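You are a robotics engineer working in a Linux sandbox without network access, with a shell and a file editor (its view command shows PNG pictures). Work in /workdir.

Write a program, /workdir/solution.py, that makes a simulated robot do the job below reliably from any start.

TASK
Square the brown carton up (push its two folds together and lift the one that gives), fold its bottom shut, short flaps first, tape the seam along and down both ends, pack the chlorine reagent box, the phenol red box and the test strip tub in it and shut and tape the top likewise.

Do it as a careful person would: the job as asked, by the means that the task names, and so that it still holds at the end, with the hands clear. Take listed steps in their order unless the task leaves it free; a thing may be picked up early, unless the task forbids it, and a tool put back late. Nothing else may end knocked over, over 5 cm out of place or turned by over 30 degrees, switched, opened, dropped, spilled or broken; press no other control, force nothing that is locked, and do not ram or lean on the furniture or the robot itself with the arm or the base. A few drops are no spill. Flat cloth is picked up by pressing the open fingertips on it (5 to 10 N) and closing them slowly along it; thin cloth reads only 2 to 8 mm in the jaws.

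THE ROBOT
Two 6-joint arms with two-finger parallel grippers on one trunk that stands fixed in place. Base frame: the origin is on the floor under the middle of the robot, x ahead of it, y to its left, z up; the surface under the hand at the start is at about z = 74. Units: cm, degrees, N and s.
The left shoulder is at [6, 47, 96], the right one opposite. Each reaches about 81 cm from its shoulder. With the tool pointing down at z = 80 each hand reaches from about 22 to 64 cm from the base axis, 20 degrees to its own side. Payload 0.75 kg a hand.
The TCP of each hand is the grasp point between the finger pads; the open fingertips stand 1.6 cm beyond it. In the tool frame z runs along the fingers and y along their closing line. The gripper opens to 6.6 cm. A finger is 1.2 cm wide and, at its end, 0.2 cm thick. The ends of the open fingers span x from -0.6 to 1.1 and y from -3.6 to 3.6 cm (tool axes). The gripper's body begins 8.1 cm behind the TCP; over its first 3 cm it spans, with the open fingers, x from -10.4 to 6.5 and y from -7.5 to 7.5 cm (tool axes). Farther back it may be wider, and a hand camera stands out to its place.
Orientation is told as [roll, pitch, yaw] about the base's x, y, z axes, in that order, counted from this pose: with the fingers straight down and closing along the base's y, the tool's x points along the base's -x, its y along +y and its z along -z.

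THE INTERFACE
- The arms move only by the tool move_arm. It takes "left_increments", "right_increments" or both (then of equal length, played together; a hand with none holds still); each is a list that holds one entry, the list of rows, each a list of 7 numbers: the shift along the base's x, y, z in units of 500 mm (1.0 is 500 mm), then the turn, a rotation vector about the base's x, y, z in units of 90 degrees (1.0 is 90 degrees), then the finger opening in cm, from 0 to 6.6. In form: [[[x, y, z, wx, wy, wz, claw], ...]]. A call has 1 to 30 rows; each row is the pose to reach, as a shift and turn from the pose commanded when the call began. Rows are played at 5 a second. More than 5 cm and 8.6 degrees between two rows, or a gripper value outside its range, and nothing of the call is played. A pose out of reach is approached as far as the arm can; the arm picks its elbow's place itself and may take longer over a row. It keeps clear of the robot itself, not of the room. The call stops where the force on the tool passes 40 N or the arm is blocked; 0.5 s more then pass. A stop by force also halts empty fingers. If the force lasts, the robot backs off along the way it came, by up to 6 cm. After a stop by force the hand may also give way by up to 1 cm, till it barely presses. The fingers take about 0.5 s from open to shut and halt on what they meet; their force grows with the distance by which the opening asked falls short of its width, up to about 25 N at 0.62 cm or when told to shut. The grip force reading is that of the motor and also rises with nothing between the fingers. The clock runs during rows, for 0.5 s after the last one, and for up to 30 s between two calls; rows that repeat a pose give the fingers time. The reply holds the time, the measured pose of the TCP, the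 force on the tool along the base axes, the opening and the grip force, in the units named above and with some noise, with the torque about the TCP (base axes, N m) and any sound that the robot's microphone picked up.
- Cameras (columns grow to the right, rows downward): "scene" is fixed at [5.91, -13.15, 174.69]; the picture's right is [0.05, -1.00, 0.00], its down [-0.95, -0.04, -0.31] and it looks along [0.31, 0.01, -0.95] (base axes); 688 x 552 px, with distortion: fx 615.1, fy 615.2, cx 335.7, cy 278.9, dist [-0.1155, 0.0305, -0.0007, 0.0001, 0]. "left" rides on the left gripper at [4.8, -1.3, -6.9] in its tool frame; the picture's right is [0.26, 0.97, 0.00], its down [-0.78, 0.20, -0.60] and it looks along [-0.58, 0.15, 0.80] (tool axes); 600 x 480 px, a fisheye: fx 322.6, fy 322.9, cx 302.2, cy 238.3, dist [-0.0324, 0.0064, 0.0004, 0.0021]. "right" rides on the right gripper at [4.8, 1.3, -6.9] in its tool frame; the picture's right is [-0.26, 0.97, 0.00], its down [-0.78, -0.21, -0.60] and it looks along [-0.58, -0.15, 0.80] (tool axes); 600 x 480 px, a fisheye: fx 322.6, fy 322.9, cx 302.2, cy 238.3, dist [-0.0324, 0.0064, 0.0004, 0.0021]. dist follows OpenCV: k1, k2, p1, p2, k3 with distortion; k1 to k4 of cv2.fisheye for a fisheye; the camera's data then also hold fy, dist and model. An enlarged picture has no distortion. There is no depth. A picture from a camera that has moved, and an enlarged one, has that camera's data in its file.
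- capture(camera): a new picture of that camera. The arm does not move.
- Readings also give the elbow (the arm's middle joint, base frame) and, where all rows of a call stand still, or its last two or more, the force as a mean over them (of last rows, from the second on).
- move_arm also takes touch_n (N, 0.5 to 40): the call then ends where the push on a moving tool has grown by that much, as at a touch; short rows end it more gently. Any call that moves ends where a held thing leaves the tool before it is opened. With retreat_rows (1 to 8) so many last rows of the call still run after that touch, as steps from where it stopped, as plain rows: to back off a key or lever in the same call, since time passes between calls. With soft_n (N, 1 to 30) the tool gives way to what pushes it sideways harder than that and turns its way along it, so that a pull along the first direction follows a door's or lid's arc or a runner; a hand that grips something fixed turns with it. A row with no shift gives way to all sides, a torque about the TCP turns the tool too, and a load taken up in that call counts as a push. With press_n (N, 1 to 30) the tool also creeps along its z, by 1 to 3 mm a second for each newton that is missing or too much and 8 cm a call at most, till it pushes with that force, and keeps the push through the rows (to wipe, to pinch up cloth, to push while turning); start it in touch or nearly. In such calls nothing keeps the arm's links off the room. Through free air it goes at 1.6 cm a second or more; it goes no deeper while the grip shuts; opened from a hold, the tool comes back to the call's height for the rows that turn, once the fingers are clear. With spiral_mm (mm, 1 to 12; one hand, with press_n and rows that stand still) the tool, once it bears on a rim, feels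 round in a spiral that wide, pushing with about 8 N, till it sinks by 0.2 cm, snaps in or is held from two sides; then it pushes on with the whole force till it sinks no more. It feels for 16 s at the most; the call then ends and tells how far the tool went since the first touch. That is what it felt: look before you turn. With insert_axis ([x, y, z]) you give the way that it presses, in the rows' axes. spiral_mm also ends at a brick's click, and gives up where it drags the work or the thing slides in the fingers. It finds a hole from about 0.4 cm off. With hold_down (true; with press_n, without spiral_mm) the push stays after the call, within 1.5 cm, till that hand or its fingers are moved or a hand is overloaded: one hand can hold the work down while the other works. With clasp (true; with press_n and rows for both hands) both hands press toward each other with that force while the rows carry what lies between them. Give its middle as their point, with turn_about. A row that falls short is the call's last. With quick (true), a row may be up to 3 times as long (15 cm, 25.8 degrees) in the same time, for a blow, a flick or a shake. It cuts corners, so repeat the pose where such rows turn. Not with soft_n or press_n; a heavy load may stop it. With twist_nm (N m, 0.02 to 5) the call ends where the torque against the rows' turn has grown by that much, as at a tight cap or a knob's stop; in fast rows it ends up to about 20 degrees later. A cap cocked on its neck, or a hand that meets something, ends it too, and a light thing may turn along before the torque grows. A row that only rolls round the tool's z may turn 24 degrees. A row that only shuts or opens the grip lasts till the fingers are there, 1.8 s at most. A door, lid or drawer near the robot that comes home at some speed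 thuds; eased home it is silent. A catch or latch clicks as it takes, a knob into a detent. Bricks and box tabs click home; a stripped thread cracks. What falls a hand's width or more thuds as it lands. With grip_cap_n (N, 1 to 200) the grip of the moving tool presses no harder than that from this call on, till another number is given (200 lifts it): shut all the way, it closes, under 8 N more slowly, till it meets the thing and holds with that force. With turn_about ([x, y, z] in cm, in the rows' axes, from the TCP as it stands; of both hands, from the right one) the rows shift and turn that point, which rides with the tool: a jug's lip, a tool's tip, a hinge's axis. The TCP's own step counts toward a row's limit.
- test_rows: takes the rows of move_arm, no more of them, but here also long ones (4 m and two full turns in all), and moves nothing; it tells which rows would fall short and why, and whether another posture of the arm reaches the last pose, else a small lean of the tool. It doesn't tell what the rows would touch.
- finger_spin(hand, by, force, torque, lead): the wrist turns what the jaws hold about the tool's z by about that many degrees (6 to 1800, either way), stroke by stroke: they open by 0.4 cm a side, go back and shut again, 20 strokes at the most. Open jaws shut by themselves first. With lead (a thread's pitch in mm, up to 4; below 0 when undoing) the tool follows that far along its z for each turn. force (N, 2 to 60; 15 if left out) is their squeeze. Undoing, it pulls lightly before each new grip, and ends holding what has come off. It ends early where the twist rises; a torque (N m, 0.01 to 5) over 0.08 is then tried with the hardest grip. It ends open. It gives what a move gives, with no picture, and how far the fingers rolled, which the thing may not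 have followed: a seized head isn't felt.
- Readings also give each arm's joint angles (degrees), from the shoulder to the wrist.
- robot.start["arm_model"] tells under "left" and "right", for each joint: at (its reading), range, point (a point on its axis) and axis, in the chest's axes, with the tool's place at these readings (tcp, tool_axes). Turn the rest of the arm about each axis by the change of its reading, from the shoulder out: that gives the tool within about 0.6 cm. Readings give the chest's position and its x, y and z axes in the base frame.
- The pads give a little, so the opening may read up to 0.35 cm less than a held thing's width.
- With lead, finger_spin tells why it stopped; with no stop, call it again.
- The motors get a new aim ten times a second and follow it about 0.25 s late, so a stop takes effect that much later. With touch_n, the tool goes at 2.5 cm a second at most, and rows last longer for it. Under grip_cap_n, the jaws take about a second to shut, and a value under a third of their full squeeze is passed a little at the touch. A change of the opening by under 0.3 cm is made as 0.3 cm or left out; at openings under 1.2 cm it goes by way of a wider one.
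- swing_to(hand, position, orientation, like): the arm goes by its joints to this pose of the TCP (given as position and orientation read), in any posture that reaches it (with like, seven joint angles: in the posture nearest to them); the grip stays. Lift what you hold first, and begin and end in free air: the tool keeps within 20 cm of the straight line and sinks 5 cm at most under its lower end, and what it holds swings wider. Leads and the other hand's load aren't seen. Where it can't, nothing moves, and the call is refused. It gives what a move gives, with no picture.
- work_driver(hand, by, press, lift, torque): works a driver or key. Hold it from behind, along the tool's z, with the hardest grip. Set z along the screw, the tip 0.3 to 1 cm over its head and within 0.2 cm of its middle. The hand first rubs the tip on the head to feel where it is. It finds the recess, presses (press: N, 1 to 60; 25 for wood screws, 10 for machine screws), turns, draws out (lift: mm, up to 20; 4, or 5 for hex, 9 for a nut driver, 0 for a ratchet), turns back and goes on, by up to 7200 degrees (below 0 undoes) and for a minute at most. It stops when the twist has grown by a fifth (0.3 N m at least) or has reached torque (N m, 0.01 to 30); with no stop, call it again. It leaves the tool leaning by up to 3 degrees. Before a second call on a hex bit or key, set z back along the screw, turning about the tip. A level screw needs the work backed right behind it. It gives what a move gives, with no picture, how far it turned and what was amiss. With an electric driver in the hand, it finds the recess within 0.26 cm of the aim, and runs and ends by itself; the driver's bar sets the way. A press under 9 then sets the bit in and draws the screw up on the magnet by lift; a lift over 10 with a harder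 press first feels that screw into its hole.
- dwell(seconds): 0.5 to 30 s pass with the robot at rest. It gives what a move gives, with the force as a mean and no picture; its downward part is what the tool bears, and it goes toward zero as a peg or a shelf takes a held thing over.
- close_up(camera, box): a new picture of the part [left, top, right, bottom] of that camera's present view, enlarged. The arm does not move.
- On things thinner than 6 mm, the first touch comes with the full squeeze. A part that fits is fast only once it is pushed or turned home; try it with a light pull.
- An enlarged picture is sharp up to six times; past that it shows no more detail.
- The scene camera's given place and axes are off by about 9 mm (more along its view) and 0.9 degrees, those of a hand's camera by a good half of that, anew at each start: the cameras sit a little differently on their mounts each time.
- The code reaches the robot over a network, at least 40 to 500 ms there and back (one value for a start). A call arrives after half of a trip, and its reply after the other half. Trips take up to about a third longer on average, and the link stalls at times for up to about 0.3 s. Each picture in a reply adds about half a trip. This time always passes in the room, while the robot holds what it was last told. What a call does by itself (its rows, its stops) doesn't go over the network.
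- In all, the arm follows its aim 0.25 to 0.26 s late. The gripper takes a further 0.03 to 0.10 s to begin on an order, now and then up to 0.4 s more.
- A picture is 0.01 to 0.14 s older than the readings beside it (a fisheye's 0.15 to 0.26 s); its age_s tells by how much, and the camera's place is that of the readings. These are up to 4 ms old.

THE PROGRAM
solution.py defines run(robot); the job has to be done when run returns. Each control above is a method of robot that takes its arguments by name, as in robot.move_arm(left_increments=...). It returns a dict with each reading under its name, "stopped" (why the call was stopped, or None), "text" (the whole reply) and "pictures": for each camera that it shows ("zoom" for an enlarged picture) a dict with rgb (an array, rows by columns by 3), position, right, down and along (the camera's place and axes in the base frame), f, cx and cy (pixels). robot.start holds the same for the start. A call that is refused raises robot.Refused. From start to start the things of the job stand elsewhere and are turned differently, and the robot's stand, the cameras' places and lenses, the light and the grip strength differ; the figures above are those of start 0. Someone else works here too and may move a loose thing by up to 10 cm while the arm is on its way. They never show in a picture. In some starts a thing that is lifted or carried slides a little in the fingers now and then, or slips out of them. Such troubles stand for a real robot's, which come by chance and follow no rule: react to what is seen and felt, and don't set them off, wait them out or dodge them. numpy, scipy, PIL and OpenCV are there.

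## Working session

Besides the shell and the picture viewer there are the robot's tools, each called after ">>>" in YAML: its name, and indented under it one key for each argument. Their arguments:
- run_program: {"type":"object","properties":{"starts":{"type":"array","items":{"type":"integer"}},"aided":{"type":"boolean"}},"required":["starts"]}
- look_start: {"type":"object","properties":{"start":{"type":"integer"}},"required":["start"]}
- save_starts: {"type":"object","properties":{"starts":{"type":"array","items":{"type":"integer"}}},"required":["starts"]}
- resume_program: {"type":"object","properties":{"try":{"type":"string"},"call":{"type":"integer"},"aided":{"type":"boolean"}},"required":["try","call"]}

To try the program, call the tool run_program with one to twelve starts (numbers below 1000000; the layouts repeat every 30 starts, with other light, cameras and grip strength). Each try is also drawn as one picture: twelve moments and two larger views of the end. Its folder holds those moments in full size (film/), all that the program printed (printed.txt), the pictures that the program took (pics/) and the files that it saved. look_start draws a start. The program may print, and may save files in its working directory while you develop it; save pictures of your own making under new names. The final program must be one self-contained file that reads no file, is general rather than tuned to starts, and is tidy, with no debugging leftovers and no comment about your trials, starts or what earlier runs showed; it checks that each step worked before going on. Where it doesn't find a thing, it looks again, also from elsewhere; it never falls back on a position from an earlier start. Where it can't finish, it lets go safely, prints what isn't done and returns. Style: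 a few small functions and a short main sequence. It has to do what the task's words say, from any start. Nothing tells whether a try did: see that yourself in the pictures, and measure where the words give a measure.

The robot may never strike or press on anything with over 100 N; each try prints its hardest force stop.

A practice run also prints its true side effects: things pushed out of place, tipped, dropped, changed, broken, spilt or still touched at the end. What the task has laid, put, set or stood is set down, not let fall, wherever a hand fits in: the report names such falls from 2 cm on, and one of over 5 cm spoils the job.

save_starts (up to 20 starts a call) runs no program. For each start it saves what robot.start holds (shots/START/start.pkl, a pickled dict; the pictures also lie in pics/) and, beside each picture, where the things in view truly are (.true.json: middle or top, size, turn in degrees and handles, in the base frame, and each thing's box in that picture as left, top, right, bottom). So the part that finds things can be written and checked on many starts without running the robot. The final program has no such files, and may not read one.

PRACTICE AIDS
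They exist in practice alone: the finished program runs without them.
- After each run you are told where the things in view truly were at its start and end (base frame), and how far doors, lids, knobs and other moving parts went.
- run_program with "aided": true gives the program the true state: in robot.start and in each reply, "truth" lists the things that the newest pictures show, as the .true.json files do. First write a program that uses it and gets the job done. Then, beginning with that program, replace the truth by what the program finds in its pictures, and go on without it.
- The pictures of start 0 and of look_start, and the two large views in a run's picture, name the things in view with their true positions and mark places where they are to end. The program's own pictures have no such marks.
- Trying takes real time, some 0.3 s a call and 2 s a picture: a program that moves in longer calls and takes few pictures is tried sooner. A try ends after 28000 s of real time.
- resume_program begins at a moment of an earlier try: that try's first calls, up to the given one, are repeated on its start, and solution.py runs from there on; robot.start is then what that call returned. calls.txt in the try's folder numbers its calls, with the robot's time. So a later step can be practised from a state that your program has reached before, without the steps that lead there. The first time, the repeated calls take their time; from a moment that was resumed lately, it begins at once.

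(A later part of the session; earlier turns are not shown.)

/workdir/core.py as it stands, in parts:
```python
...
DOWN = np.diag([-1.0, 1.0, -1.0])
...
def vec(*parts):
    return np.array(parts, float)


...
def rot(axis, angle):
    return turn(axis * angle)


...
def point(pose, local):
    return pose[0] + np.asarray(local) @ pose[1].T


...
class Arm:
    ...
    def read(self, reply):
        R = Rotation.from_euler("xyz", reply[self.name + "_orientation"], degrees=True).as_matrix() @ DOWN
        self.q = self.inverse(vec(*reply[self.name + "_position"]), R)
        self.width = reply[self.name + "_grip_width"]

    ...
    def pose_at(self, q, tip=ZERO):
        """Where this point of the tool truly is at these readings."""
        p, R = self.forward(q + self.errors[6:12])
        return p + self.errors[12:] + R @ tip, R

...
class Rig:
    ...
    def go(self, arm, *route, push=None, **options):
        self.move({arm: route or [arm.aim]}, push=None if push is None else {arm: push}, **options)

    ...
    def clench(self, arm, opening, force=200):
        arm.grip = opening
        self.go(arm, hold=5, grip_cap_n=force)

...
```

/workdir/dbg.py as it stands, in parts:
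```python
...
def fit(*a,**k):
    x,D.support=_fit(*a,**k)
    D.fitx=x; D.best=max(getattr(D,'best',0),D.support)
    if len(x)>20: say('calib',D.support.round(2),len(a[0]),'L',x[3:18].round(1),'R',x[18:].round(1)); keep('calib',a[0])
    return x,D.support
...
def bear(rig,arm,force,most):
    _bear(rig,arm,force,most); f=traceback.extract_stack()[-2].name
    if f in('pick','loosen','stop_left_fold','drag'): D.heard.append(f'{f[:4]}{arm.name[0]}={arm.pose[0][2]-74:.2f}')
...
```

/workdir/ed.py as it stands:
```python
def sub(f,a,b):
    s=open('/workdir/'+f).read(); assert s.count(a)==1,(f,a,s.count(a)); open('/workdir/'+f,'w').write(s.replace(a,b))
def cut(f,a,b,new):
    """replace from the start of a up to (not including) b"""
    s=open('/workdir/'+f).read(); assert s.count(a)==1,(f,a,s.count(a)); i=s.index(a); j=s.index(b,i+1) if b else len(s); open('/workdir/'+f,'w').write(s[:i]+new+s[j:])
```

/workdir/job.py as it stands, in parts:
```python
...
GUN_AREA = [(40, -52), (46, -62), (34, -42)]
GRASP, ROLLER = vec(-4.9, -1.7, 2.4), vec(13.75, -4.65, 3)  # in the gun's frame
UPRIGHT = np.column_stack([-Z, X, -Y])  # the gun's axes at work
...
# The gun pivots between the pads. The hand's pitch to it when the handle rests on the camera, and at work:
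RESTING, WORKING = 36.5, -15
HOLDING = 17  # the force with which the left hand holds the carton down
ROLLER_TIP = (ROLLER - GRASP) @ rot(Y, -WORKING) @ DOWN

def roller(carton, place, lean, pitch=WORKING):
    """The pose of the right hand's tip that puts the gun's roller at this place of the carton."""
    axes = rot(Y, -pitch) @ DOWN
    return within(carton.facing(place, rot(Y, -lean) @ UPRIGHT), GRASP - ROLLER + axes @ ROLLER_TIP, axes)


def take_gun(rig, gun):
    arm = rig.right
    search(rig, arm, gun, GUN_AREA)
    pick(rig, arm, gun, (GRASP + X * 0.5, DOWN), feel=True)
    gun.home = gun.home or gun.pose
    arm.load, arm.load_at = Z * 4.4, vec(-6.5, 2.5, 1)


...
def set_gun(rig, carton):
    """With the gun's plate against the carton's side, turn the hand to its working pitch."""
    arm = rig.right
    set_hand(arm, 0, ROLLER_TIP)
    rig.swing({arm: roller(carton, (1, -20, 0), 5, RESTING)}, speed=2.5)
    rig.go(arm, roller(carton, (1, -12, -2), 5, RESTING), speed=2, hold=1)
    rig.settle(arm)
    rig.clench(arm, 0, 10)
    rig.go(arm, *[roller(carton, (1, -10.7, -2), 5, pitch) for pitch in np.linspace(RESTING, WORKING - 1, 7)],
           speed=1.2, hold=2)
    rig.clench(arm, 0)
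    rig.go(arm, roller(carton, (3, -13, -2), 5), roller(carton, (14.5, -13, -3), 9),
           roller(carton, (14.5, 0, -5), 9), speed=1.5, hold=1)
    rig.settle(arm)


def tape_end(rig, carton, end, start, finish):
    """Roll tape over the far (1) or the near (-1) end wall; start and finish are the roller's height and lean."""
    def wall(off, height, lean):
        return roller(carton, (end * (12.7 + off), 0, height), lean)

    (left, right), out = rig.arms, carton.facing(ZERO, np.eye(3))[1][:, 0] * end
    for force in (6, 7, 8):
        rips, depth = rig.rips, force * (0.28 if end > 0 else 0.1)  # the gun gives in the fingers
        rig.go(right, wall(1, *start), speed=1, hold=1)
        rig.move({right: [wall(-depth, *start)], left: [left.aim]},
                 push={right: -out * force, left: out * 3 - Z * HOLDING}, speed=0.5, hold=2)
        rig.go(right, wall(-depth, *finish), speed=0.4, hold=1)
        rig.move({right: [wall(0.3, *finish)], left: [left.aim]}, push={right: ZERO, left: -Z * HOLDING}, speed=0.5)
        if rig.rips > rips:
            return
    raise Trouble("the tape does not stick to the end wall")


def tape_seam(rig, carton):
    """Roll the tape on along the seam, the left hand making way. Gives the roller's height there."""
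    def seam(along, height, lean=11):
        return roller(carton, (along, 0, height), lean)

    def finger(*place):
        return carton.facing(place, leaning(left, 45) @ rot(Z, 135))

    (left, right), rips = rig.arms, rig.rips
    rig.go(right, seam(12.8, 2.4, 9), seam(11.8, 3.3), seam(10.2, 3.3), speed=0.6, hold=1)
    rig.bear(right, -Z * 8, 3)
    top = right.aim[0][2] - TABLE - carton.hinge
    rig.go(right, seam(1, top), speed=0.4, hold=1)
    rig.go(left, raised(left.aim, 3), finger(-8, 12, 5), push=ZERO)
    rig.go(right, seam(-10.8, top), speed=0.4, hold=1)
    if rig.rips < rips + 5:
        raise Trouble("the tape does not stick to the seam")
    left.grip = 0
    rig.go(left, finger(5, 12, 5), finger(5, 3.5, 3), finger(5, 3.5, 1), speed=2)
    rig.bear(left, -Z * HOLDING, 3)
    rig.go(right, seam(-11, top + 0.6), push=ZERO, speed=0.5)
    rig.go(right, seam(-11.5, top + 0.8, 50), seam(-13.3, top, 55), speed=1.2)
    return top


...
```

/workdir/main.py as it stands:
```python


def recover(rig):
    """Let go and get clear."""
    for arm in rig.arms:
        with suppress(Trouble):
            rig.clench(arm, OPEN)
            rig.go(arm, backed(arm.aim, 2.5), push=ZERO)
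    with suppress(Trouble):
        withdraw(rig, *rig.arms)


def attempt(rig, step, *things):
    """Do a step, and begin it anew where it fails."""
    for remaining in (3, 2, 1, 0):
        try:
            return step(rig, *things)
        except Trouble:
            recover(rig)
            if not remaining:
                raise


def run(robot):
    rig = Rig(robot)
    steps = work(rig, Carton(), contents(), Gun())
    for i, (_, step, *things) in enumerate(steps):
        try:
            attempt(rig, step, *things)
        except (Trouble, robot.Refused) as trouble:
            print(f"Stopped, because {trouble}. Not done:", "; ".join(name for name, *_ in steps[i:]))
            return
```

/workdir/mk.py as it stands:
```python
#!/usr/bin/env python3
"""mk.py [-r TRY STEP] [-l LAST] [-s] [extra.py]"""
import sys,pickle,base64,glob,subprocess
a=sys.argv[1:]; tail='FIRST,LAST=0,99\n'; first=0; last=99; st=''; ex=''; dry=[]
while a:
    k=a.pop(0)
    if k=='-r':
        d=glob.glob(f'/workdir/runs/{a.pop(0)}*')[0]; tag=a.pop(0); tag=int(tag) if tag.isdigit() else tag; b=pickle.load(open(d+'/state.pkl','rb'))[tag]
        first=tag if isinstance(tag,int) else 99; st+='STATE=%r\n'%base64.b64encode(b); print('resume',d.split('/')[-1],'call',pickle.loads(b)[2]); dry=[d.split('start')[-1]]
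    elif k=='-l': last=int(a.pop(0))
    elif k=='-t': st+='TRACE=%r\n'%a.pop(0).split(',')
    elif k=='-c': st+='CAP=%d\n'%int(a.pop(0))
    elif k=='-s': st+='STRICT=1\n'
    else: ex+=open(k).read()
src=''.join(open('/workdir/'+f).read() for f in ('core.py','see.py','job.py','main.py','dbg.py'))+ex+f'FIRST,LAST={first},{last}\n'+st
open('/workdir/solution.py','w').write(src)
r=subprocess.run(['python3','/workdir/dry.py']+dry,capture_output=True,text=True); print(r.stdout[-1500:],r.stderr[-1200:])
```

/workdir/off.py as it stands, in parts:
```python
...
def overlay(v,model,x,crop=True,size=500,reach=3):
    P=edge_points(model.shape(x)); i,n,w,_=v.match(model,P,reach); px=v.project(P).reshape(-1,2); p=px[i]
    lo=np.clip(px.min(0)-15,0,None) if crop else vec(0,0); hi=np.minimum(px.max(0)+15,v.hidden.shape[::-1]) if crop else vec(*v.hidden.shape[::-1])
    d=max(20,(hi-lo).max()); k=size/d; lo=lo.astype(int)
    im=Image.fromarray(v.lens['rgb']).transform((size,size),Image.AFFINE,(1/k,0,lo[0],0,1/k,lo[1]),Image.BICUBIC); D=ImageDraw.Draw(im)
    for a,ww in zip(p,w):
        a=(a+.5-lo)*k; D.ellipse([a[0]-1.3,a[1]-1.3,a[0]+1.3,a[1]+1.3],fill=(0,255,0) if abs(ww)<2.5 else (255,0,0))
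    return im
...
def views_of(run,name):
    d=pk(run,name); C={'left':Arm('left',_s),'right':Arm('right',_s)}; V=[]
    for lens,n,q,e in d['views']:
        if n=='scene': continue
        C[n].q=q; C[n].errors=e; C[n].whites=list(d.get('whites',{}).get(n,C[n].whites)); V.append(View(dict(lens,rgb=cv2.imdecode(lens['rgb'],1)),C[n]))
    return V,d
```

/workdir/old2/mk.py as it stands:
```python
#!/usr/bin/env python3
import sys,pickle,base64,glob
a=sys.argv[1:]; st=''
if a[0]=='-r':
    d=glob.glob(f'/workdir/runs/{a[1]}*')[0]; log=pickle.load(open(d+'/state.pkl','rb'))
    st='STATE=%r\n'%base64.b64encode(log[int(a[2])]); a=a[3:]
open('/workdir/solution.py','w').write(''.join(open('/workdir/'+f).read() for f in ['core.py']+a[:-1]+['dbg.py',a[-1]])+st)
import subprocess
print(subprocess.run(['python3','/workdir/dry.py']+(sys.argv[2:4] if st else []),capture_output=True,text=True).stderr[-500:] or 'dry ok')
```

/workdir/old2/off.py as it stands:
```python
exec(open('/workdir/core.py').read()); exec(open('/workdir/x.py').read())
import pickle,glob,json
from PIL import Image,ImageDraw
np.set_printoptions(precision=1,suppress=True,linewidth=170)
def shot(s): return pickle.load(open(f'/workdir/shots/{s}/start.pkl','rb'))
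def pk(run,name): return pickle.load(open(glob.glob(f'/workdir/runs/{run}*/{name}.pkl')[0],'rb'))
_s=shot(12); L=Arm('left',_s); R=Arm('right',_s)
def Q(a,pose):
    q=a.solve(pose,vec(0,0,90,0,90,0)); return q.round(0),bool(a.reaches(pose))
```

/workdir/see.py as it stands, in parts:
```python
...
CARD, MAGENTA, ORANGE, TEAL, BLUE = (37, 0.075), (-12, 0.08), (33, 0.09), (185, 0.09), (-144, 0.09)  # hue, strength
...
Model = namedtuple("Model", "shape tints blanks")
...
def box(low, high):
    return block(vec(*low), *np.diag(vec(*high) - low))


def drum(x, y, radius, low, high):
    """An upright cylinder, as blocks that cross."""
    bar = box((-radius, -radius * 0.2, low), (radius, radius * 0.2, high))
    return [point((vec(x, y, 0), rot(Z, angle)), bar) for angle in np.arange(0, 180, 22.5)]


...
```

View /workdir/v/m.jpg

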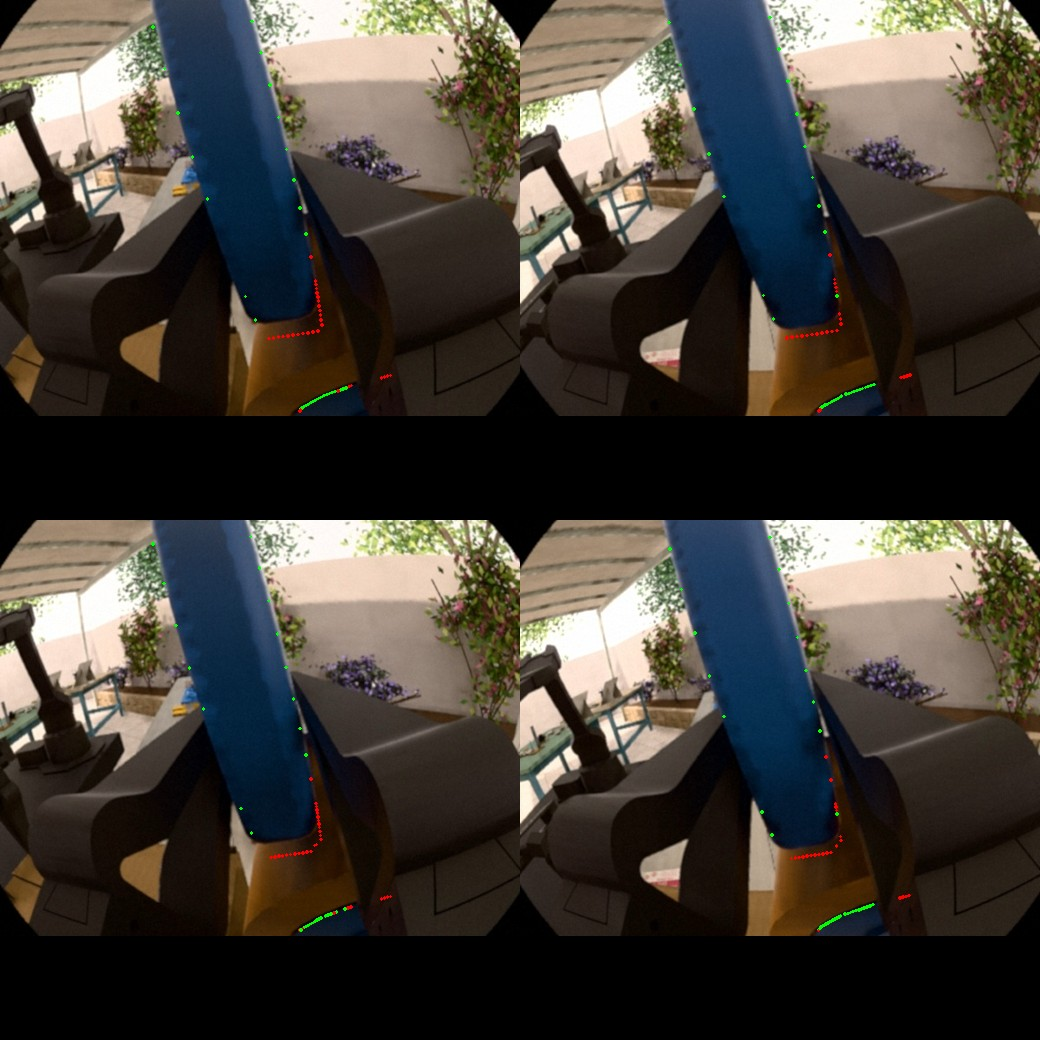

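```bash
cd /workdir && cat > an37.py <<'E'
from off import *
exec(open('job.py').read())
ims=[]
def blocks(c):
    return [box((-14.7,-2.75,1.45),(c,-0.75,4.25)),*drum(3.97,0.9,3.5,5.35,5.45)]
for c in (-2.25,-2.4,-2.55):
  for n,tr in (('a01',(-17,-0.4,0,0.2)),('a04',(-13,-0.8,0,0.1))):
    V,d=views_of('102',n); v=V[0]; P=v.arm.pose_at(v.q)
    def shape(x):
        axes=rot(Y,-x[0])@DOWN
        return point(P,(np.array(blocks(c))-GRASP-x[1:])@axes)
    M=Model(shape,(BLUE,),0)
    for g in ((-19,0,0,0),(-8,-1.3,0,0)):
        x,s=fit(V,M,vec(*g),vec(15,2,0.3,0.4),(20,12,8,5,3,3,2)); ro=(ROLLER-GRASP-x[1:])@rot(Y,-x[0])@DOWN; print(c,n,x,round(s,2),'true',tr,ro-(ROLLER-GRASP-tr[1:])@rot(Y,-tr[0])@DOWN)
    ims.append(overlay(v,M,x,crop=False,size=520))
E
python3 an37.py
```

```text
-2.25 a01 [-15.07  -0.31  -0.08  -0.11] 0.54 true (-17, -0.4, 0, 0.2) [-0.02  0.08  0.34]
-2.25 a01 [-13.62  -0.74  -0.07  -0.  ] 0.51 true (-17, -0.4, 0, 0.2) [-0.6   0.07  0.8 ]
-2.25 a04 [-12.8   -0.3   -0.09  -0.22] 0.59 true (-13, -0.8, 0, 0.1) [ 0.54  0.09 -0.14]
-2.25 a04 [-11.65  -0.74  -0.1   -0.13] 0.61 true (-13, -0.8, 0, 0.1) [-0.    0.1   0.23]
-2.4 a01 [-16.49   0.08  -0.09  -0.22] 0.54 true (-17, -0.4, 0, 0.2) [ 0.52  0.09 -0.1 ]
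-2.4 a01 [-13.67  -0.69  -0.07   0.03] 0.52 true (-17, -0.4, 0, 0.2) [-0.56  0.07  0.82]
-2.4 a04 [-12.53  -0.52  -0.1   -0.13] 0.57 true (-13, -0.8, 0, 0.1) [ 0.29  0.1  -0.01]
-2.4 a04 [-9.99 -1.33 -0.1  -0.03] 0.64 true (-13, -0.8, 0, 0.1) [-0.73  0.1   0.78]
-2.55 a01 [-15.94  -0.1   -0.08  -0.16] 0.53 true (-17, -0.4, 0, 0.2) [0.28 0.08 0.07]
-2.55 a01 [-13.86  -0.67  -0.07   0.03] 0.52 true (-17, -0.4, 0, 0.2) [-0.52  0.07  0.77]
-2.55 a04 [-11.71  -0.68  -0.1   -0.15] 0.57 true (-13, -0.8, 0, 0.1) [0.06 0.1  0.2 ]
-2.55 a04 [-11.19  -0.87  -0.1   -0.09] 0.63 true (-13, -0.8, 0, 0.1) [-0.18  0.1   0.4 ]
```

```bash
cd /workdir && cat > e1.py <<'E'
from ed import *
sub('job.py',"GRASP, ROLLER = vec(-4.9, -1.7, 2.4)","GRASP, ROLLER = vec(-4.9, -1.75, 2.2)")
sub('job.py',"(GRASP + X * 0.5, DOWN), feel","(GRASP + X * 0.7, DOWN), feel")
sub('job.py',"RESTING, WORKING = 36.5, -15\n","RESTING, WORKING = 36.5, -15\nCREEP = 3.3  # how far that pitch changes when the roller is pressed on the far wall\n")
sub('job.py','''    rig.go(arm, *[roller(carton, (1, -10.7, -2), 5, pitch) for pitch in np.linspace(RESTING, WORKING - 1, 7)],
           speed=1.2, hold=2)
    rig.clench(arm, 0)
''','''    rig.go(arm, *[roller(carton, (1, -10.8, -2), 5, pitch) for pitch in np.linspace(RESTING, WORKING - CREEP, 7)],
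           speed=1.2, hold=2)
    rig.clench(arm, 0)
    arm.tip = rot(Y, -CREEP) @ ROLLER_TIP
''')
sub('job.py','''        if rig.rips > rips:''','''        right.tip = rot(Y, CREEP * (end > 0)) @ right.tip
        if rig.rips > rips:''')
sub('job.py',"for force in (6, 7, 8):","for force in (6.5, 7.5, 8.5):")
sub('job.py',"seam(12.8, 2.4, 9), seam(11.8, 3.3), seam(10.2, 3.3), speed=0.6","seam(12.8, 2.6, 9), seam(11.6, 3.7), seam(9.2, 3.7), speed=0.6")
sub('job.py',"rig.bear(right, -Z * 8, 3)","rig.bear(right, -Z * 8, 4)")
E
python3 e1.py; awk '/== 1/{p=1} /== 3/{p=0} p' runs/098_start1/log.txt | cut -c1-170 | tail -22;  awk '/== 2/{p=1} /== 3/{p=0} p' runs/098_start0/log.txt | cut -c1-170; python3 mk.py -r 098_start1 7 -l 7 -s -c 100 x1.py
```

```text
[65] find chlori llll [29.8 9.6 126.7] err [-0.2 0 -0.3] s0.82 moved 0.2
[67] find phenol l [43.3 10.4 271.2] err [-0 -0 -0.8] s0.89 moved 44.5
[73] find phenol lll [43.2 10.4 271.2] err [-0.1 -0 -0.8] s0.91 moved 0.0
[75] find test s l [54.5 -2.1 59.4] err [0.3 -0.3 0] s0.75 moved 54.5
[81] find test s lll [54.3 -2.1 66.3] err [0.1 -0.3 0] s0.90 moved 0.2
[84] find chlori l [29.9 9.6 126.5] err [-0.1 -0 -0.5] s0.71 moved 0.1
[98] find chlori l [27.1 16.1 179.9] err [-0.1 -0.2 -0.1] s0.80 moved 0.2
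[101] find phenol l [43.4 10.3 271.4] err [0.1 -0.1 -0.6] s0.88 moved 0.2
[115] find phenol l [54.4 15.9 0.3] err [0 -0.2 -0.7] s0.88 moved 0.4
[118] find test s l [54.4 -2 -49.5] err [0.2 -0.2 0] s0.93 moved 0.1
[132] find test s l [53.8 26.2 -34.7] err [0.2 -0.2 0] s0.93 moved 0.3
[132] == 2 slide the carton into place t=239
[136] find carton lr [39 -17 -0.4 0.7] err [-0.1 -0.3 -0.4] s0.95 moved 0.0 W=2
[150] find carton lr [49.8 -3 -30.4 0.8] err [-0 -0.2 -0.4] s0.98 moved 17.6 W=2
[165] find carton lr [49.7 -1.5 -27 0.8] err [-0.1 1.3 3] s0.98 moved 1.5 W=2
[180] find carton lr [49.7 -0.9 -25.9 0.9] err [-0.1 1.9 4.1] s0.98 moved 0.6 W=2
[193] find carton lr [47.7 -1.1 -16.5 1] err [-2.1 1.7 13.5] s0.98 moved 2.1 W=2
[212] find carton lr [45.6 -1 -5 0.9] err [-0 -0.2 0] s0.98 moved 2.1 W=2
[227] TROUBLE the carton does not slide into place ['drag']
[227] L[44.1 5 74.8] e[0.3 -0.1 0.1] F[7 -5 -2] w0.0 R[44.1 -15.2 75.7] e[-0 -0.3 0] F[6 4 -2] C[44.8, -1.2, 74.2] y-91 t0 W=2
[237] find carton lr [44.1 1.7 -4.6 0.9] err [0 -0.2 0.4] s0.98 moved 3.1 W=2
[255] find carton lr [44.9 -1.6 -0.6 0.9] err [-0.1 -0.2 -0.6] s0.98 moved 3.4 W=2
[115] == 2 slide the carton into place t=194
[119] find carton lr [35.5 -12.9 -17.6 1.8] err [0.7 -0.2 -0.6] s0.97 moved 0.1 W=2
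[139] find carton lr [42.2 -4 -12.3 1.4] err [0.8 -0.4 -0.3] s0.97 moved 11.1 W=2
[157] find carton lr [44.8 -1.4 -1 1.3] err [0.9 -0.5 -1] s0.98 moved 3.7 W=2
resume 098_start1 call 442
1
 dry
 ['[499] == 8 turn the carton over t=0']
 [483] RANGE right [80 7 133 173 59 -57] ['tape_end', 'go', 'move', 'pl']
 [487] RANGE right [80 10 134 173 63 -54] ['lay_strip', 'go', 'move', 'pl']
 
```

>>> resume_program:
  try: "098_start1"
  call: 442
  aided: true

```text
start 1: the program ran to its end; ended at 919 s after 70 calls; force stops 0; side effects: none; picture: runs/103_start1/film.png
truly, at the start (base frame, cm): brown carton middle [39.1, -16.7, 74.2], turned -90.0 degrees; chlorine reagent box middle [30.0, 9.6, 75.7], turned 127.0 degrees; brown carton inside top [34.6, -16.7, 81.8], turned -90.0 degrees; phenol red box middle [43.3, 10.4, 75.5], turned -88.0 degrees; test strip tub middle [54.2, -1.8, 76.2], turned 62.0 degrees; brown carton back wall middle [39.1, -31.7, 75.1], turned to 178.0 degrees (shut 90.0, open 0.0); brown carton back top flap middle [48.0, -31.7, 75.1], turned to 0.0 degrees (shut 90.0, open 0.0); brown carton back bottom flap middle [30.2, -31.7, 75.1], turned to 0.0 degrees (shut 90.0, open 0.0); brown carton left bottom flap middle [30.6, -13.2, 74.8], turned to 0.0 degrees (shut 90.0, open 0.0); brown carton front top flap middle [48.0, -16.7, 74.2], turned to 0.0 degrees (shut 90.0, open 0.0); brown carton left wall middle [39.1, -13.2, 74.8], turned to 2.0 degrees (shut 90.0, open 0.0); brown carton left top flap middle [47.6, -13.2, 74.8], turned to 0.0 degrees (shut 90.0, open 0.0); brown carton front bottom flap middle [30.2, -16.7, 74.2], turned to 0.0 degrees (shut 90.0, open 0.0); blue tape gun middle [40.5,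 -58.8, 76.9], turned 10.0 degrees; leaflet middle [76.0, -24.2, 87.3], turned -90.0 degrees
truly, at the end (base frame, cm): brown carton middle [35.1, -13.0, 86.6], turned -10.0 degrees; chlorine reagent box middle [27.2, 16.3, 75.7], turned -179.0 degrees; brown carton inside top [36.4, -5.4, 91.1], turned -10.0 degrees; phenol red box middle [54.9, 19.0, 75.5], turned -3.0 degrees; test strip tub middle [53.6, 26.4, 76.2], turned 82.0 degrees; brown carton left bottom flap middle [29.3, -4.2, 91.4], turned to 88.2 degrees (shut 90.0, open 0.0); brown carton front bottom flap middle [35.6, -10.0, 94.1], turned to 51.8 degrees (shut 90.0, open 0.0); brown carton back bottom flap middle [37.6, -0.8, 94.1], turned to 50.9 degrees (shut 90.0, open 0.0); blue tape gun middle [41.6, -58.9, 76.9], turned 8.0 degrees; brown carton left wall middle [25.6, -3.5, 86.6], turned to 88.5 degrees (shut 90.0, open 0.0); brown carton right bottom flap middle [43.9, -6.7, 91.4], turned to 88.2 degrees (shut 90.0, open 0.0); brown carton back wall middle [38.2, 2.1, 86.6], turned to 91.5 degrees (shut 90.0, open 0.0); brown carton left top flap middle [25.7, -3.5, 78.2], turned to 1.2 degrees (shut 90.0, open 0.0); brown carton right wall middle [47.6, -7.4, 86.6], turned to 88.5 degrees (shut 90.0, open 0.0); brown carton front top flap middle [35.1, -12.9, 77.8], turned to 0.7 degrees (shut 90.0, open 0.0); brown carton back top flap middle [38.2, 2.1, 77.8], turned to 0.0 degrees (shut 90.0, open 0.0)
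truly, parts that move: brown carton back wall turns from 90 (shut) to 0 (open) degrees: 178 at the start, 88.4 to 178 on the way, 91.5 at the end; brown carton back top flap turns from 90 (shut) to 0 (open) degrees: 0 at the start, -1.2 to 1.5 on the way, 0 at the end; brown carton back bottom flap turns from 90 (shut) to 0 (open) degrees: 0 at the start, 0 to 90.1 on the way, 50.9 at the end; brown carton left bottom flap turns from 90 (shut) to 0 (open) degrees: 0 at the start, 0 to 90 on the way, 88.2 at the end; brown carton front top flap turns from 90 (shut) to 0 (open) degrees: 0 at the start, -0.7 to 1.7 on the way, 0.7 at the end; brown carton left wall turns from 90 (shut) to 0 (open) degrees: 2 at the start, 2 to 91.6 on the way, 88.5 at the end; brown carton left top flap turns from 90 (shut) to 0 (open) degrees: 0 at the start, 0 to 1.2 on the way, 1.2 at the end; brown carton front bottom flap turns from 90 (shut) to 0 (open) degrees: 0 at the start, 0 to 90.3 on the way, 51.8 at the end
```

```bash
cd /workdir; cut -c1-200 runs/103_start1/log.txt | tail -n +8
```

```text
[462] shift(arm, Z * (hold[0][2]| [12.6 -53.9 -15.4] e[-0.4 0.1 -0.2] T-0.2 F6 C[-0 -0 0.5] p-1 k-1 [0 -0.2 0.1] ro [30.7 -49 -14.8] w6.59 ['pickr=1.86']
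[465] clench(arm, 0, item.squeez| [12.9 -54 -15.3] e[0 0 0] T0.06 F4 C[-0 -0 0.5] p0 k0 [0.3 -0.3 0.2] ro [30.7 -48.8 -14.7] w2.17
[466] go(right, gun.at(GRASP + (| [6.1 -43.8 7] e[0 0 -0.3] T0.05 F10 C[-0 -0 0.5] p37 k1 [-0.4 -0.4 0.3] ro [21.5 -42.7 -4.5] w2.17
[482] go(arm, roller(carton, (1,| [0.2 -26.1 5.3] e[-0.1 0.2 -0.3] T0.27 F10 C[-0.1 0.3 0.9] p37 k-0 [-0.5 0 0.4] ro [1 -11.3 -2.8] w2.17
[486] clench(arm, 0, 10)| [0.2 -26.4 5.4] e[-0.2 -0.1 -0.2] T0.22 F9 C[-0 0.3 1] p37 k1 [-0.5 0 0.5] ro [0.6 -11.7 -2.7] w2.19
[487] go(arm, *[roller(carton, (| [1.4 -9.7 -2.1] e[0.4 0.1 -0.1] T0.13 F2 C[0 0.6 2.8] p-17 k4 [-0.3 -0 0.4] ro [0.1 -9.8 -2.2] w2.3
[488] clench(arm, 0)| [1.4 -9.6 -2.1] e[0.4 0.1 -0.1] T0.14 F1 C[0 0.6 2.8] p-17 k4 [-0.2 -0.1 0.4] ro [0.1 -9.8 -2.2] w2.26
[489] go(arm, roller(carton, (3,| [14.4 0.2 -5.1] e[-0.1 0.2 -0.1] T0.0 F11 C[0 0.6 2.5] p-16 k4 [-0.3 0.1 0.4] ro [13.1 1.5 -5.4] w2.24
[493] go(right, wall(1, *start),| [13.7 0 -4.9] e[0 0 0.1] T-0.08 F11 C[0 0.6 2.5] p-13 k1 [-0.4 -0 0.5] ro [13.4 2.1 -5.3] w2.2
[494] move({right: [wall(-depth,| [10.7 -0.1 -5.4] e[-0.2 -0.1 -0.4] T-0.76 F20 C[-0.1 0.5 2.5] p-10 k-5 [-0.6 -0 0.5] ro [12.5 2.9 -6.3] w2.3
[495] go(right, wall(-depth, *fi| [9.9 0.2 -0.7] e[-1 0.2 -0.7] T-0.53 F19 C[-0.2 0.5 2.5] p-8 k-7 [-0.6 0 0.4] ro [12.3 4.1 -1.4] w2.34
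[496] move({right: [wall(0.3, *f| [13 0 -0] e[-0 0 -0] T0.22 F10 C[-0.2 0.5 2.8] p-7 k0 [-0.9 0.1 0.4] ro [12.8 4.1 -0.8] w2.19
[497] go(right, wall(1, *start),| [13.6 0.1 -5] e[-0.1 0.1 0] T0.16 F10 C[-0.2 0.5 2.5] p-7 k0 [-0.8 0 0.4] ro [13.4 3 -5.7] w2.19
[498] move({right: [wall(-depth,| [10 0 -5.3] e[-0.6 0 -0.3] T-0.75 F20 C[-0.3 0.5 2.5] p-7 k-7 [-0.9 0 0.4] ro [12.3 3.1 -6.6] w2.34
[499] go(right, wall(-depth, *fi| [9.1 0.3 -0.9] e[-1.5 0.3 -0.9] T-0.54 F16 C[-0.3 0.7 3.9] p-7 k-9 [-0.9 0 0.3] ro [12 3.6 -1.8] w2.38
[500] move({right: [wall(0.3, *f| [12.9 0.2 -0.3] e[-0.1 0.2 -0.3] T0.25 F11 C[-0.3 0.7 3.9] p-6 k1 [-1.2 0 0.3] ro [12.7 3.4 -1.3] w2.19
[501] go(right, wall(1, *start),| [13.6 0.1 -5.2] e[-0.1 0.1 -0.2] T0.09 F10 C[-0.3 0.7 3.9] p-7 k-0 [-1.2 0.1 0.3] ro [13.5 2.3 -6.3] w2.19
[502] move({right: [wall(-depth,| [8.9 0.2 -5.5] e[-1.5 0.2 -0.5] T-0.69 F17 C[-0.4 0.7 3.9] p-6 k-10 [-1.4 -0 0.3] ro [12.1 2.8 -7.2] w2.41
[503] go(right, wall(-depth, *fi| [8.4 0.4 -0.9] e[-1.9 0.4 -0.9] T-0.59 F16 C[-0.4 0.7 3.9] p-6 k-11 [-1.4 0.1 0.3] ro [12.1 3 -2.3] w2.43
[504] move({right: [wall(0.3, *f| [12.9 0.4 -0.2] e[-0.1 0.4 -0.2] T0.12 F10 C[-0.4 0.7 3.9] p-5 k0 [-1.6 0 0.3] ro [12.9 3 -1.6] w2.19
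[512] TROUBLE the tape does not stick to the end wall ['tape', 'lay_strip', 'tape_end']
[512] L[28.9 -4.3 99.6] e[-0.2 -0.2 1.7] F[1 -3 -2] w4.83 R[35.4 -61.7 88] e[-0 -0.1 -0.2] F[1 -0 -5] C[35.1, -13.0, 86.6] y-10 t90 W=88 bb=51 fb=52 lb=88 lt=1 rb=88
```

```bash
cd /workdir; wc -l core.py see.py job.py main.py dbg.py; cat core.py
```

```text
  325 core.py
  328 see.py
  695 job.py
   32 main.py
  142 dbg.py
 1522 total
"""Square a carton up, shut and tape its bottom, pack three things, shut and tape its top.

Lengths are in cm, angles in degrees and forces in N. A pose is (position, axes) in the base frame.
"""
import re
from collections import namedtuple
from contextlib import contextmanager, suppress
from itertools import chain, islice, product

import cv2
import numpy as np
from scipy.spatial.transform import Rotation

X, Y, Z = np.eye(3)
ZERO = np.zeros(3)
DOWN = np.diag([-1.0, 1.0, -1.0])
TABLE = 74.0
OPEN = 6.6


class Trouble(Exception):
    """A step did not work."""


# ---------------------------------------------------------------- geometry

def vec(*parts):
    return np.array(parts, float)


def norm(v):
    return np.linalg.norm(v, axis=-1)


def unit(v):
    return np.asarray(v, float) / norm(v)


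def cos(angle):
    return np.cos(np.radians(angle))


def sin(angle):
    return np.sin(np.radians(angle))


def wrap(angle, period=360):
    return (angle + period / 2) % period - period / 2


def heading(v):
    return np.degrees(np.arctan2(v[1], v[0]))


def turn(vector):
    return cv2.Rodrigues(np.radians(vector))[0]


def rot(axis, angle):
    return turn(axis * angle)


def rotvec(R):
    return Rotation.from_matrix(R).as_rotvec(degrees=True)


def point(pose, local):
    return pose[0] + np.asarray(local) @ pose[1].T


def within(pose, local, axes):
    """A pose that is given in the frame of another, in the base frame."""
    return point(pose, local), pose[1] @ axes


def raised(pose, height):
    return pose[0] + Z * height, pose[1]


def backed(pose, distance):
    return point(pose, -Z * distance), pose[1]


def on_table(x, y, yaw):
    return vec(x, y, TABLE), rot(Z, yaw)


def between(a, b, share):
    """The pose that lies this share of the way from a to b."""
    return a[0] + (b[0] - a[0]) * share, turn(rotvec(b[1] @ a[1].T) * share) @ a[1]


def gap(a, b):
    """The distance and the angle between two poses."""
    return norm(b[0] - a[0]), norm(rotvec(b[1] @ a[1].T))


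# ---------------------------------------------------------------- arms

UPPER, FORE, HAND, CRANK = 30.58, 30.0, 19.97, 11.24
JOINT_RANGE = np.array([[-170, 170], [-100, 67], [26, 170], [-170, 170], [10, 122], [-170, 170]])
STIFFNESS = vec(90, 300, 235, 70, 180, 13)  # N m a radian
FLANGE = np.array([[0.0, 0, 1], [0, 1, 0], [-1, 0, 0]])


class Arm:
    """One arm: its kinematics, its readings and the lag of its soft joints. Its poses are those of its tip."""

    def __init__(self, name, reply):
        self.name = name
        self.side = 1 if name == "left" else -1
        self.shoulder = vec(6, 47 * self.side, 96)
        self.errors = np.zeros(15)  # the camera's place and axes, the joints' zeros, the shoulder's place
        self.whites = []  # the table's colour in its camera's pictures
        self.grip = OPEN
        self.tip, self.push = ZERO, ZERO  # the point of the tool that does the work, and the force it is to exert
        self.load_at, self.load = ZERO, ZERO  # the same for a weight that is carried
        self.read(reply)
        self.rebase()

    def read(self, reply):
        R = Rotation.from_euler("xyz", reply[self.name + "_orientation"], degrees=True).as_matrix() @ DOWN
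        self.q = self.inverse(vec(*reply[self.name + "_position"]), R)
        self.width = reply[self.name + "_grip_width"]

    def rebase(self):
        """Take the measured pose as the one wanted."""
        self.joints = self.turning_point = self.q
        self.lagging, self.trim, self.push = vec(0, -0.7, -0.1, 0, 0, 0), np.zeros(6), ZERO
        self.command = self.forward(self.q - self.lag(self.q))

    def forward(self, q):
        R = rot(Z, -self.side * q[0]) @ rot(Y, q[1])
        wrist = self.shoulder + R @ vec(sin(CRANK), 0, cos(CRANK)) * UPPER
        R = R @ rot(Y, q[2] - 90)
        wrist = wrist + R[:, 0] * FORE
        R = R @ rot(X, -self.side * q[3]) @ rot(Y, q[4]) @ rot(X, -self.side * q[5]) @ FLANGE
        return wrist + R[:, 2] * HAND, R

    def inverse(self, p, R):
        """The joints for a pose of the TCP, with the elbow up and the wrist bent forward."""
        d = p - R[:, 2] * HAND - self.shoulder
        reach, span = norm(d[:2]), norm(d)
        bend = np.arccos(np.clip((UPPER ** 2 + span ** 2 - FORE ** 2) / (2 * UPPER * span), -1, 1))
        upper = heading((reach, d[2])) + np.degrees(bend)
        fore = heading((reach - UPPER * cos(upper), d[2] - UPPER * sin(upper)))
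        wrist = (rot(Z, heading(d)) @ rot(Y, -fore)).T @ R @ FLANGE.T
        a, b, c = Rotation.from_matrix(wrist).as_euler("XYX", degrees=True)
        s = -self.side
        return vec(s * heading(d), 90 - CRANK - upper, CRANK + upper - fore, s * a, b, s * c)

    def pose_at(self, q, tip=ZERO):
        """Where this point of the tool truly is at these readings."""
        p, R = self.forward(q + self.errors[6:12])
        return p + self.errors[12:] + R @ tip, R

    def solve(self, pose):
        return self.inverse(point(pose, -self.tip) - self.errors[12:], pose[1]) - self.errors[6:12]

    def reaches(self, *poses):
        return all(((q > JOINT_RANGE[:, 0]) & (q < JOINT_RANGE[:, 1])).all() for q in map(self.solve, poses))

    @property
    def pose(self):
        return self.pose_at(self.q, self.tip)

    @property
    def aim(self):
        return self.pose_at(self.joints, self.tip)

    @property
    def error(self):
        return self.pose[0] - self.aim[0]

    def lag(self, q):
        """How far the joints rest from their command, through gravity and friction."""
        elbow = cos(q[1] + q[2] - 90)
        shoulder = elbow + 1.58 * sin(q[1] + CRANK)
        sag = vec(0, 0.53 * shoulder, 0.38 * elbow, 0, 0, 0)
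        friction = vec(0.12, 0.39 * shoulder + 0.09, 0.36 * elbow + 0.1, 0.14, 0.14, 0.14)
        return sag + friction * self.lagging

    def give(self, q, force, at):
        """How far the command must lead the joints for this point of the tool to exert a force."""
        if not force.any():
            return 0
        points = np.array([self.pose_at(q + step, at)[0] for step in np.eye(7, 6, -1) * 0.1])
        return np.degrees((points[1:] - points[0]) @ force / 100 / np.radians(0.1) / STIFFNESS)

    def lead(self, q):
        """Set the command that brings the joints to these readings, coming from the last ones."""
        moved = np.abs(q - self.turning_point) > 0.06
        self.lagging = np.where(moved, np.sign(self.turning_point - q), self.lagging)
        self.turning_point = np.where(moved, q, self.turning_point)
        self.trim = self.trim * np.exp(-np.abs(q - self.joints) / 15)
        self.joints = q
        strain = self.give(q, self.push, self.tip) + self.give(q, self.load, self.load_at)
        self.command = self.forward(q - self.lag(q) + self.trim + strain)

    def correct(self):
        """Make the next command take up what the joints still lack."""
        lack = self.joints - self.q
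        off = np.abs(lack) > 0.08
        same_way = np.sign(lack) == -self.lagging
        self.trim = np.clip(self.trim + np.where(off, np.where(same_way, lack, 0.4 * lack), 0), -2, 2)
        self.lagging = np.where(off, -np.sign(lack), self.lagging)

    def resync(self):
        """After a long move in free air, put what is amiss down to the reckoning of the command."""
        (p, R), (wanted, axes) = self.forward(self.q), self.forward(self.joints)
        self.command = self.command[0] + p - wanted, R @ axes.T @ self.command[1]


class Rig:
    """The robot: both arms and their cameras."""

    def __init__(self, robot):
        self.robot = robot
        self.left, self.right = self.arms = Arm("left", robot.start), Arm("right", robot.start)
        self.rips = 0  # how often tape was heard to come off the roll

    @property
    def free(self):
        return [arm for arm in self.arms if not arm.load.any()]

    def take(self, reply):
        for arm in self.arms:
            arm.read(reply)
        self.rips += sum(line.count("rip") for line in reply["text"].splitlines() if line.startswith("heard"))
        if reply["stopped"] and "left the tool" not in reply["stopped"]:
            for arm in self.arms:
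                arm.rebase()
            raise Trouble(reply["stopped"])

    def send(self, arms, commands, **options):
        """Go on from the first of these commands through the others. Something sliding off a finger is no hindrance."""
        steps = commands[:1]
        for command in commands[1:]:
            legs = list(zip(steps[-1], command))
            parts = int(np.max([gap(*leg) for leg in legs] / vec(4.7, 8.2))) + 1
            steps += [[between(*leg, (k + 1) / parts) for leg in legs] for k in range(parts)]
        while steps[1:]:
            call = {}
            for arm, ((p, R), *poses) in zip(arms, zip(*steps[:31])):
                rows = [[*(to - p) / 50, *rotvec(axes @ R.T) / 90, arm.grip] for to, axes in poses]
                call[arm.name + "_increments"] = [np.array(rows).tolist()]
            reply = self.robot.move_arm(**call, **options)
            self.take(reply)
            if reply["stopped"]:
                row = re.search(r"row (\d+)", reply["stopped"])
                rest = steps[int(row[1]) if row else len(rows):]
                return self.send(arms, [[arm.forward(arm.q) for arm in arms], *rest], **options)
            steps = steps[30:]

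    def play(self, tracks, hold=0, push=None, **options):
        """Play rows of joint readings for one or both arms, while their pushes change evenly."""
        n = max(len(rows) for rows in tracks.values())
        pushes = {arm: np.linspace(arm.push, (push or {}).get(arm, arm.push), n + 1)[1:] for arm in tracks}
        commands = [[arm.command for arm in tracks]]
        for i in range(n):
            for arm, rows in tracks.items():
                arm.push = pushes[arm][i]
                arm.lead(rows[i])
            commands.append([arm.command for arm in tracks])
        self.send(list(tracks), commands + commands[-1:] * hold, **options)

    def move(self, routes, speed=3.0, push=None, **options):
        """Lead the tips together, straight from pose to pose of their routes, by so many cm a row."""
        change = max([norm(force - arm.push) for arm, force in (push or {}).items()], default=0)
        stations = list(zip(*([arm.aim, *route] for arm, route in routes.items())))
        tracks = {arm: [] for arm in routes}
        for starts, ends in zip(stations, stations[1:]):
            distance, angle = np.max([gap(a, b) for a, b in zip(starts, ends)], axis=0)
            n = int(np.ceil(max(0.5, distance / speed, angle / min(6, 4 * speed), change / 2.5 / len(stations[1:]))))
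            for arm, a, b in zip(routes, starts, ends):
                tracks[arm] += [arm.solve(between(a, b, (i + 1) / n)) for i in range(n)]
        self.play(tracks, push=push, **options)

    def go(self, arm, *route, push=None, **options):
        self.move({arm: route or [arm.aim]}, push=None if push is None else {arm: push}, **options)

    def both(self, pose, stations, **options):
        """Move both arms through the poses that pose(arm, *station) gives."""
        self.move({arm: [pose(arm, *station) for station in stations] for arm in self.arms}, **options)

    def shift(self, arm, *steps, **options):
        self.go(arm, *[(arm.aim[0] + step, arm.aim[1]) for step in np.cumsum(steps, axis=0)], **options)

    def swing(self, goals, speed=4.0, hold=1):
        """Take the arms to these poses by turning their joints evenly."""
        ways = {arm: np.linspace(arm.joints, arm.solve(goal), 11) for arm, goal in goals.items()}
        steps = [gap(arm.forward(a), arm.forward(b)) for arm, way in ways.items() for a, b in zip(way, way[1:])]
        n = int(np.ceil(10 * max(0.05, np.max(steps / vec(speed, 1.8 * speed)))))
        self.play({arm: np.linspace(way[0], way[-1], n + 1)[1:] for arm, way in ways.items()}, hold)

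    def settle(self, *arms):
        """In free air, bring the measured poses to the wanted ones."""
        for _ in range(3):
            off = [arm for arm in arms if norm(arm.error) > 0.12]
            if not off:
                return
            for arm in off:
                arm.correct()
            self.move({arm: [arm.aim] for arm in off}, hold=1)

    def bear(self, arm, force, most):
        """Advance the tip along a force till it exerts it."""
        way, start = unit(force), arm.aim[0]
        while (arm.aim[0] - start) @ way < most:
            before = arm.pose[0]
            self.shift(arm, way * (max(arm.error @ way, 0) + 0.35), push=force, hold=2)
            lack = -arm.error @ way
            if lack > (0.25 if (arm.pose[0] - before) @ way < 0.1 else 0.7):
                return self.shift(arm, -way * lack)
        raise Trouble(f"the {arm.name} hand met nothing")

    def clench(self, arm, opening, force=200):
        arm.grip = opening
        self.go(arm, hold=5, grip_cap_n=force)

    def wait(self, seconds):
        self.take(self.robot.dwell(seconds=seconds))

    def look(self, *arms):
        return [View(self.robot.capture(camera=arm.name)["pictures"][arm.name], arm) for arm in arms]
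```

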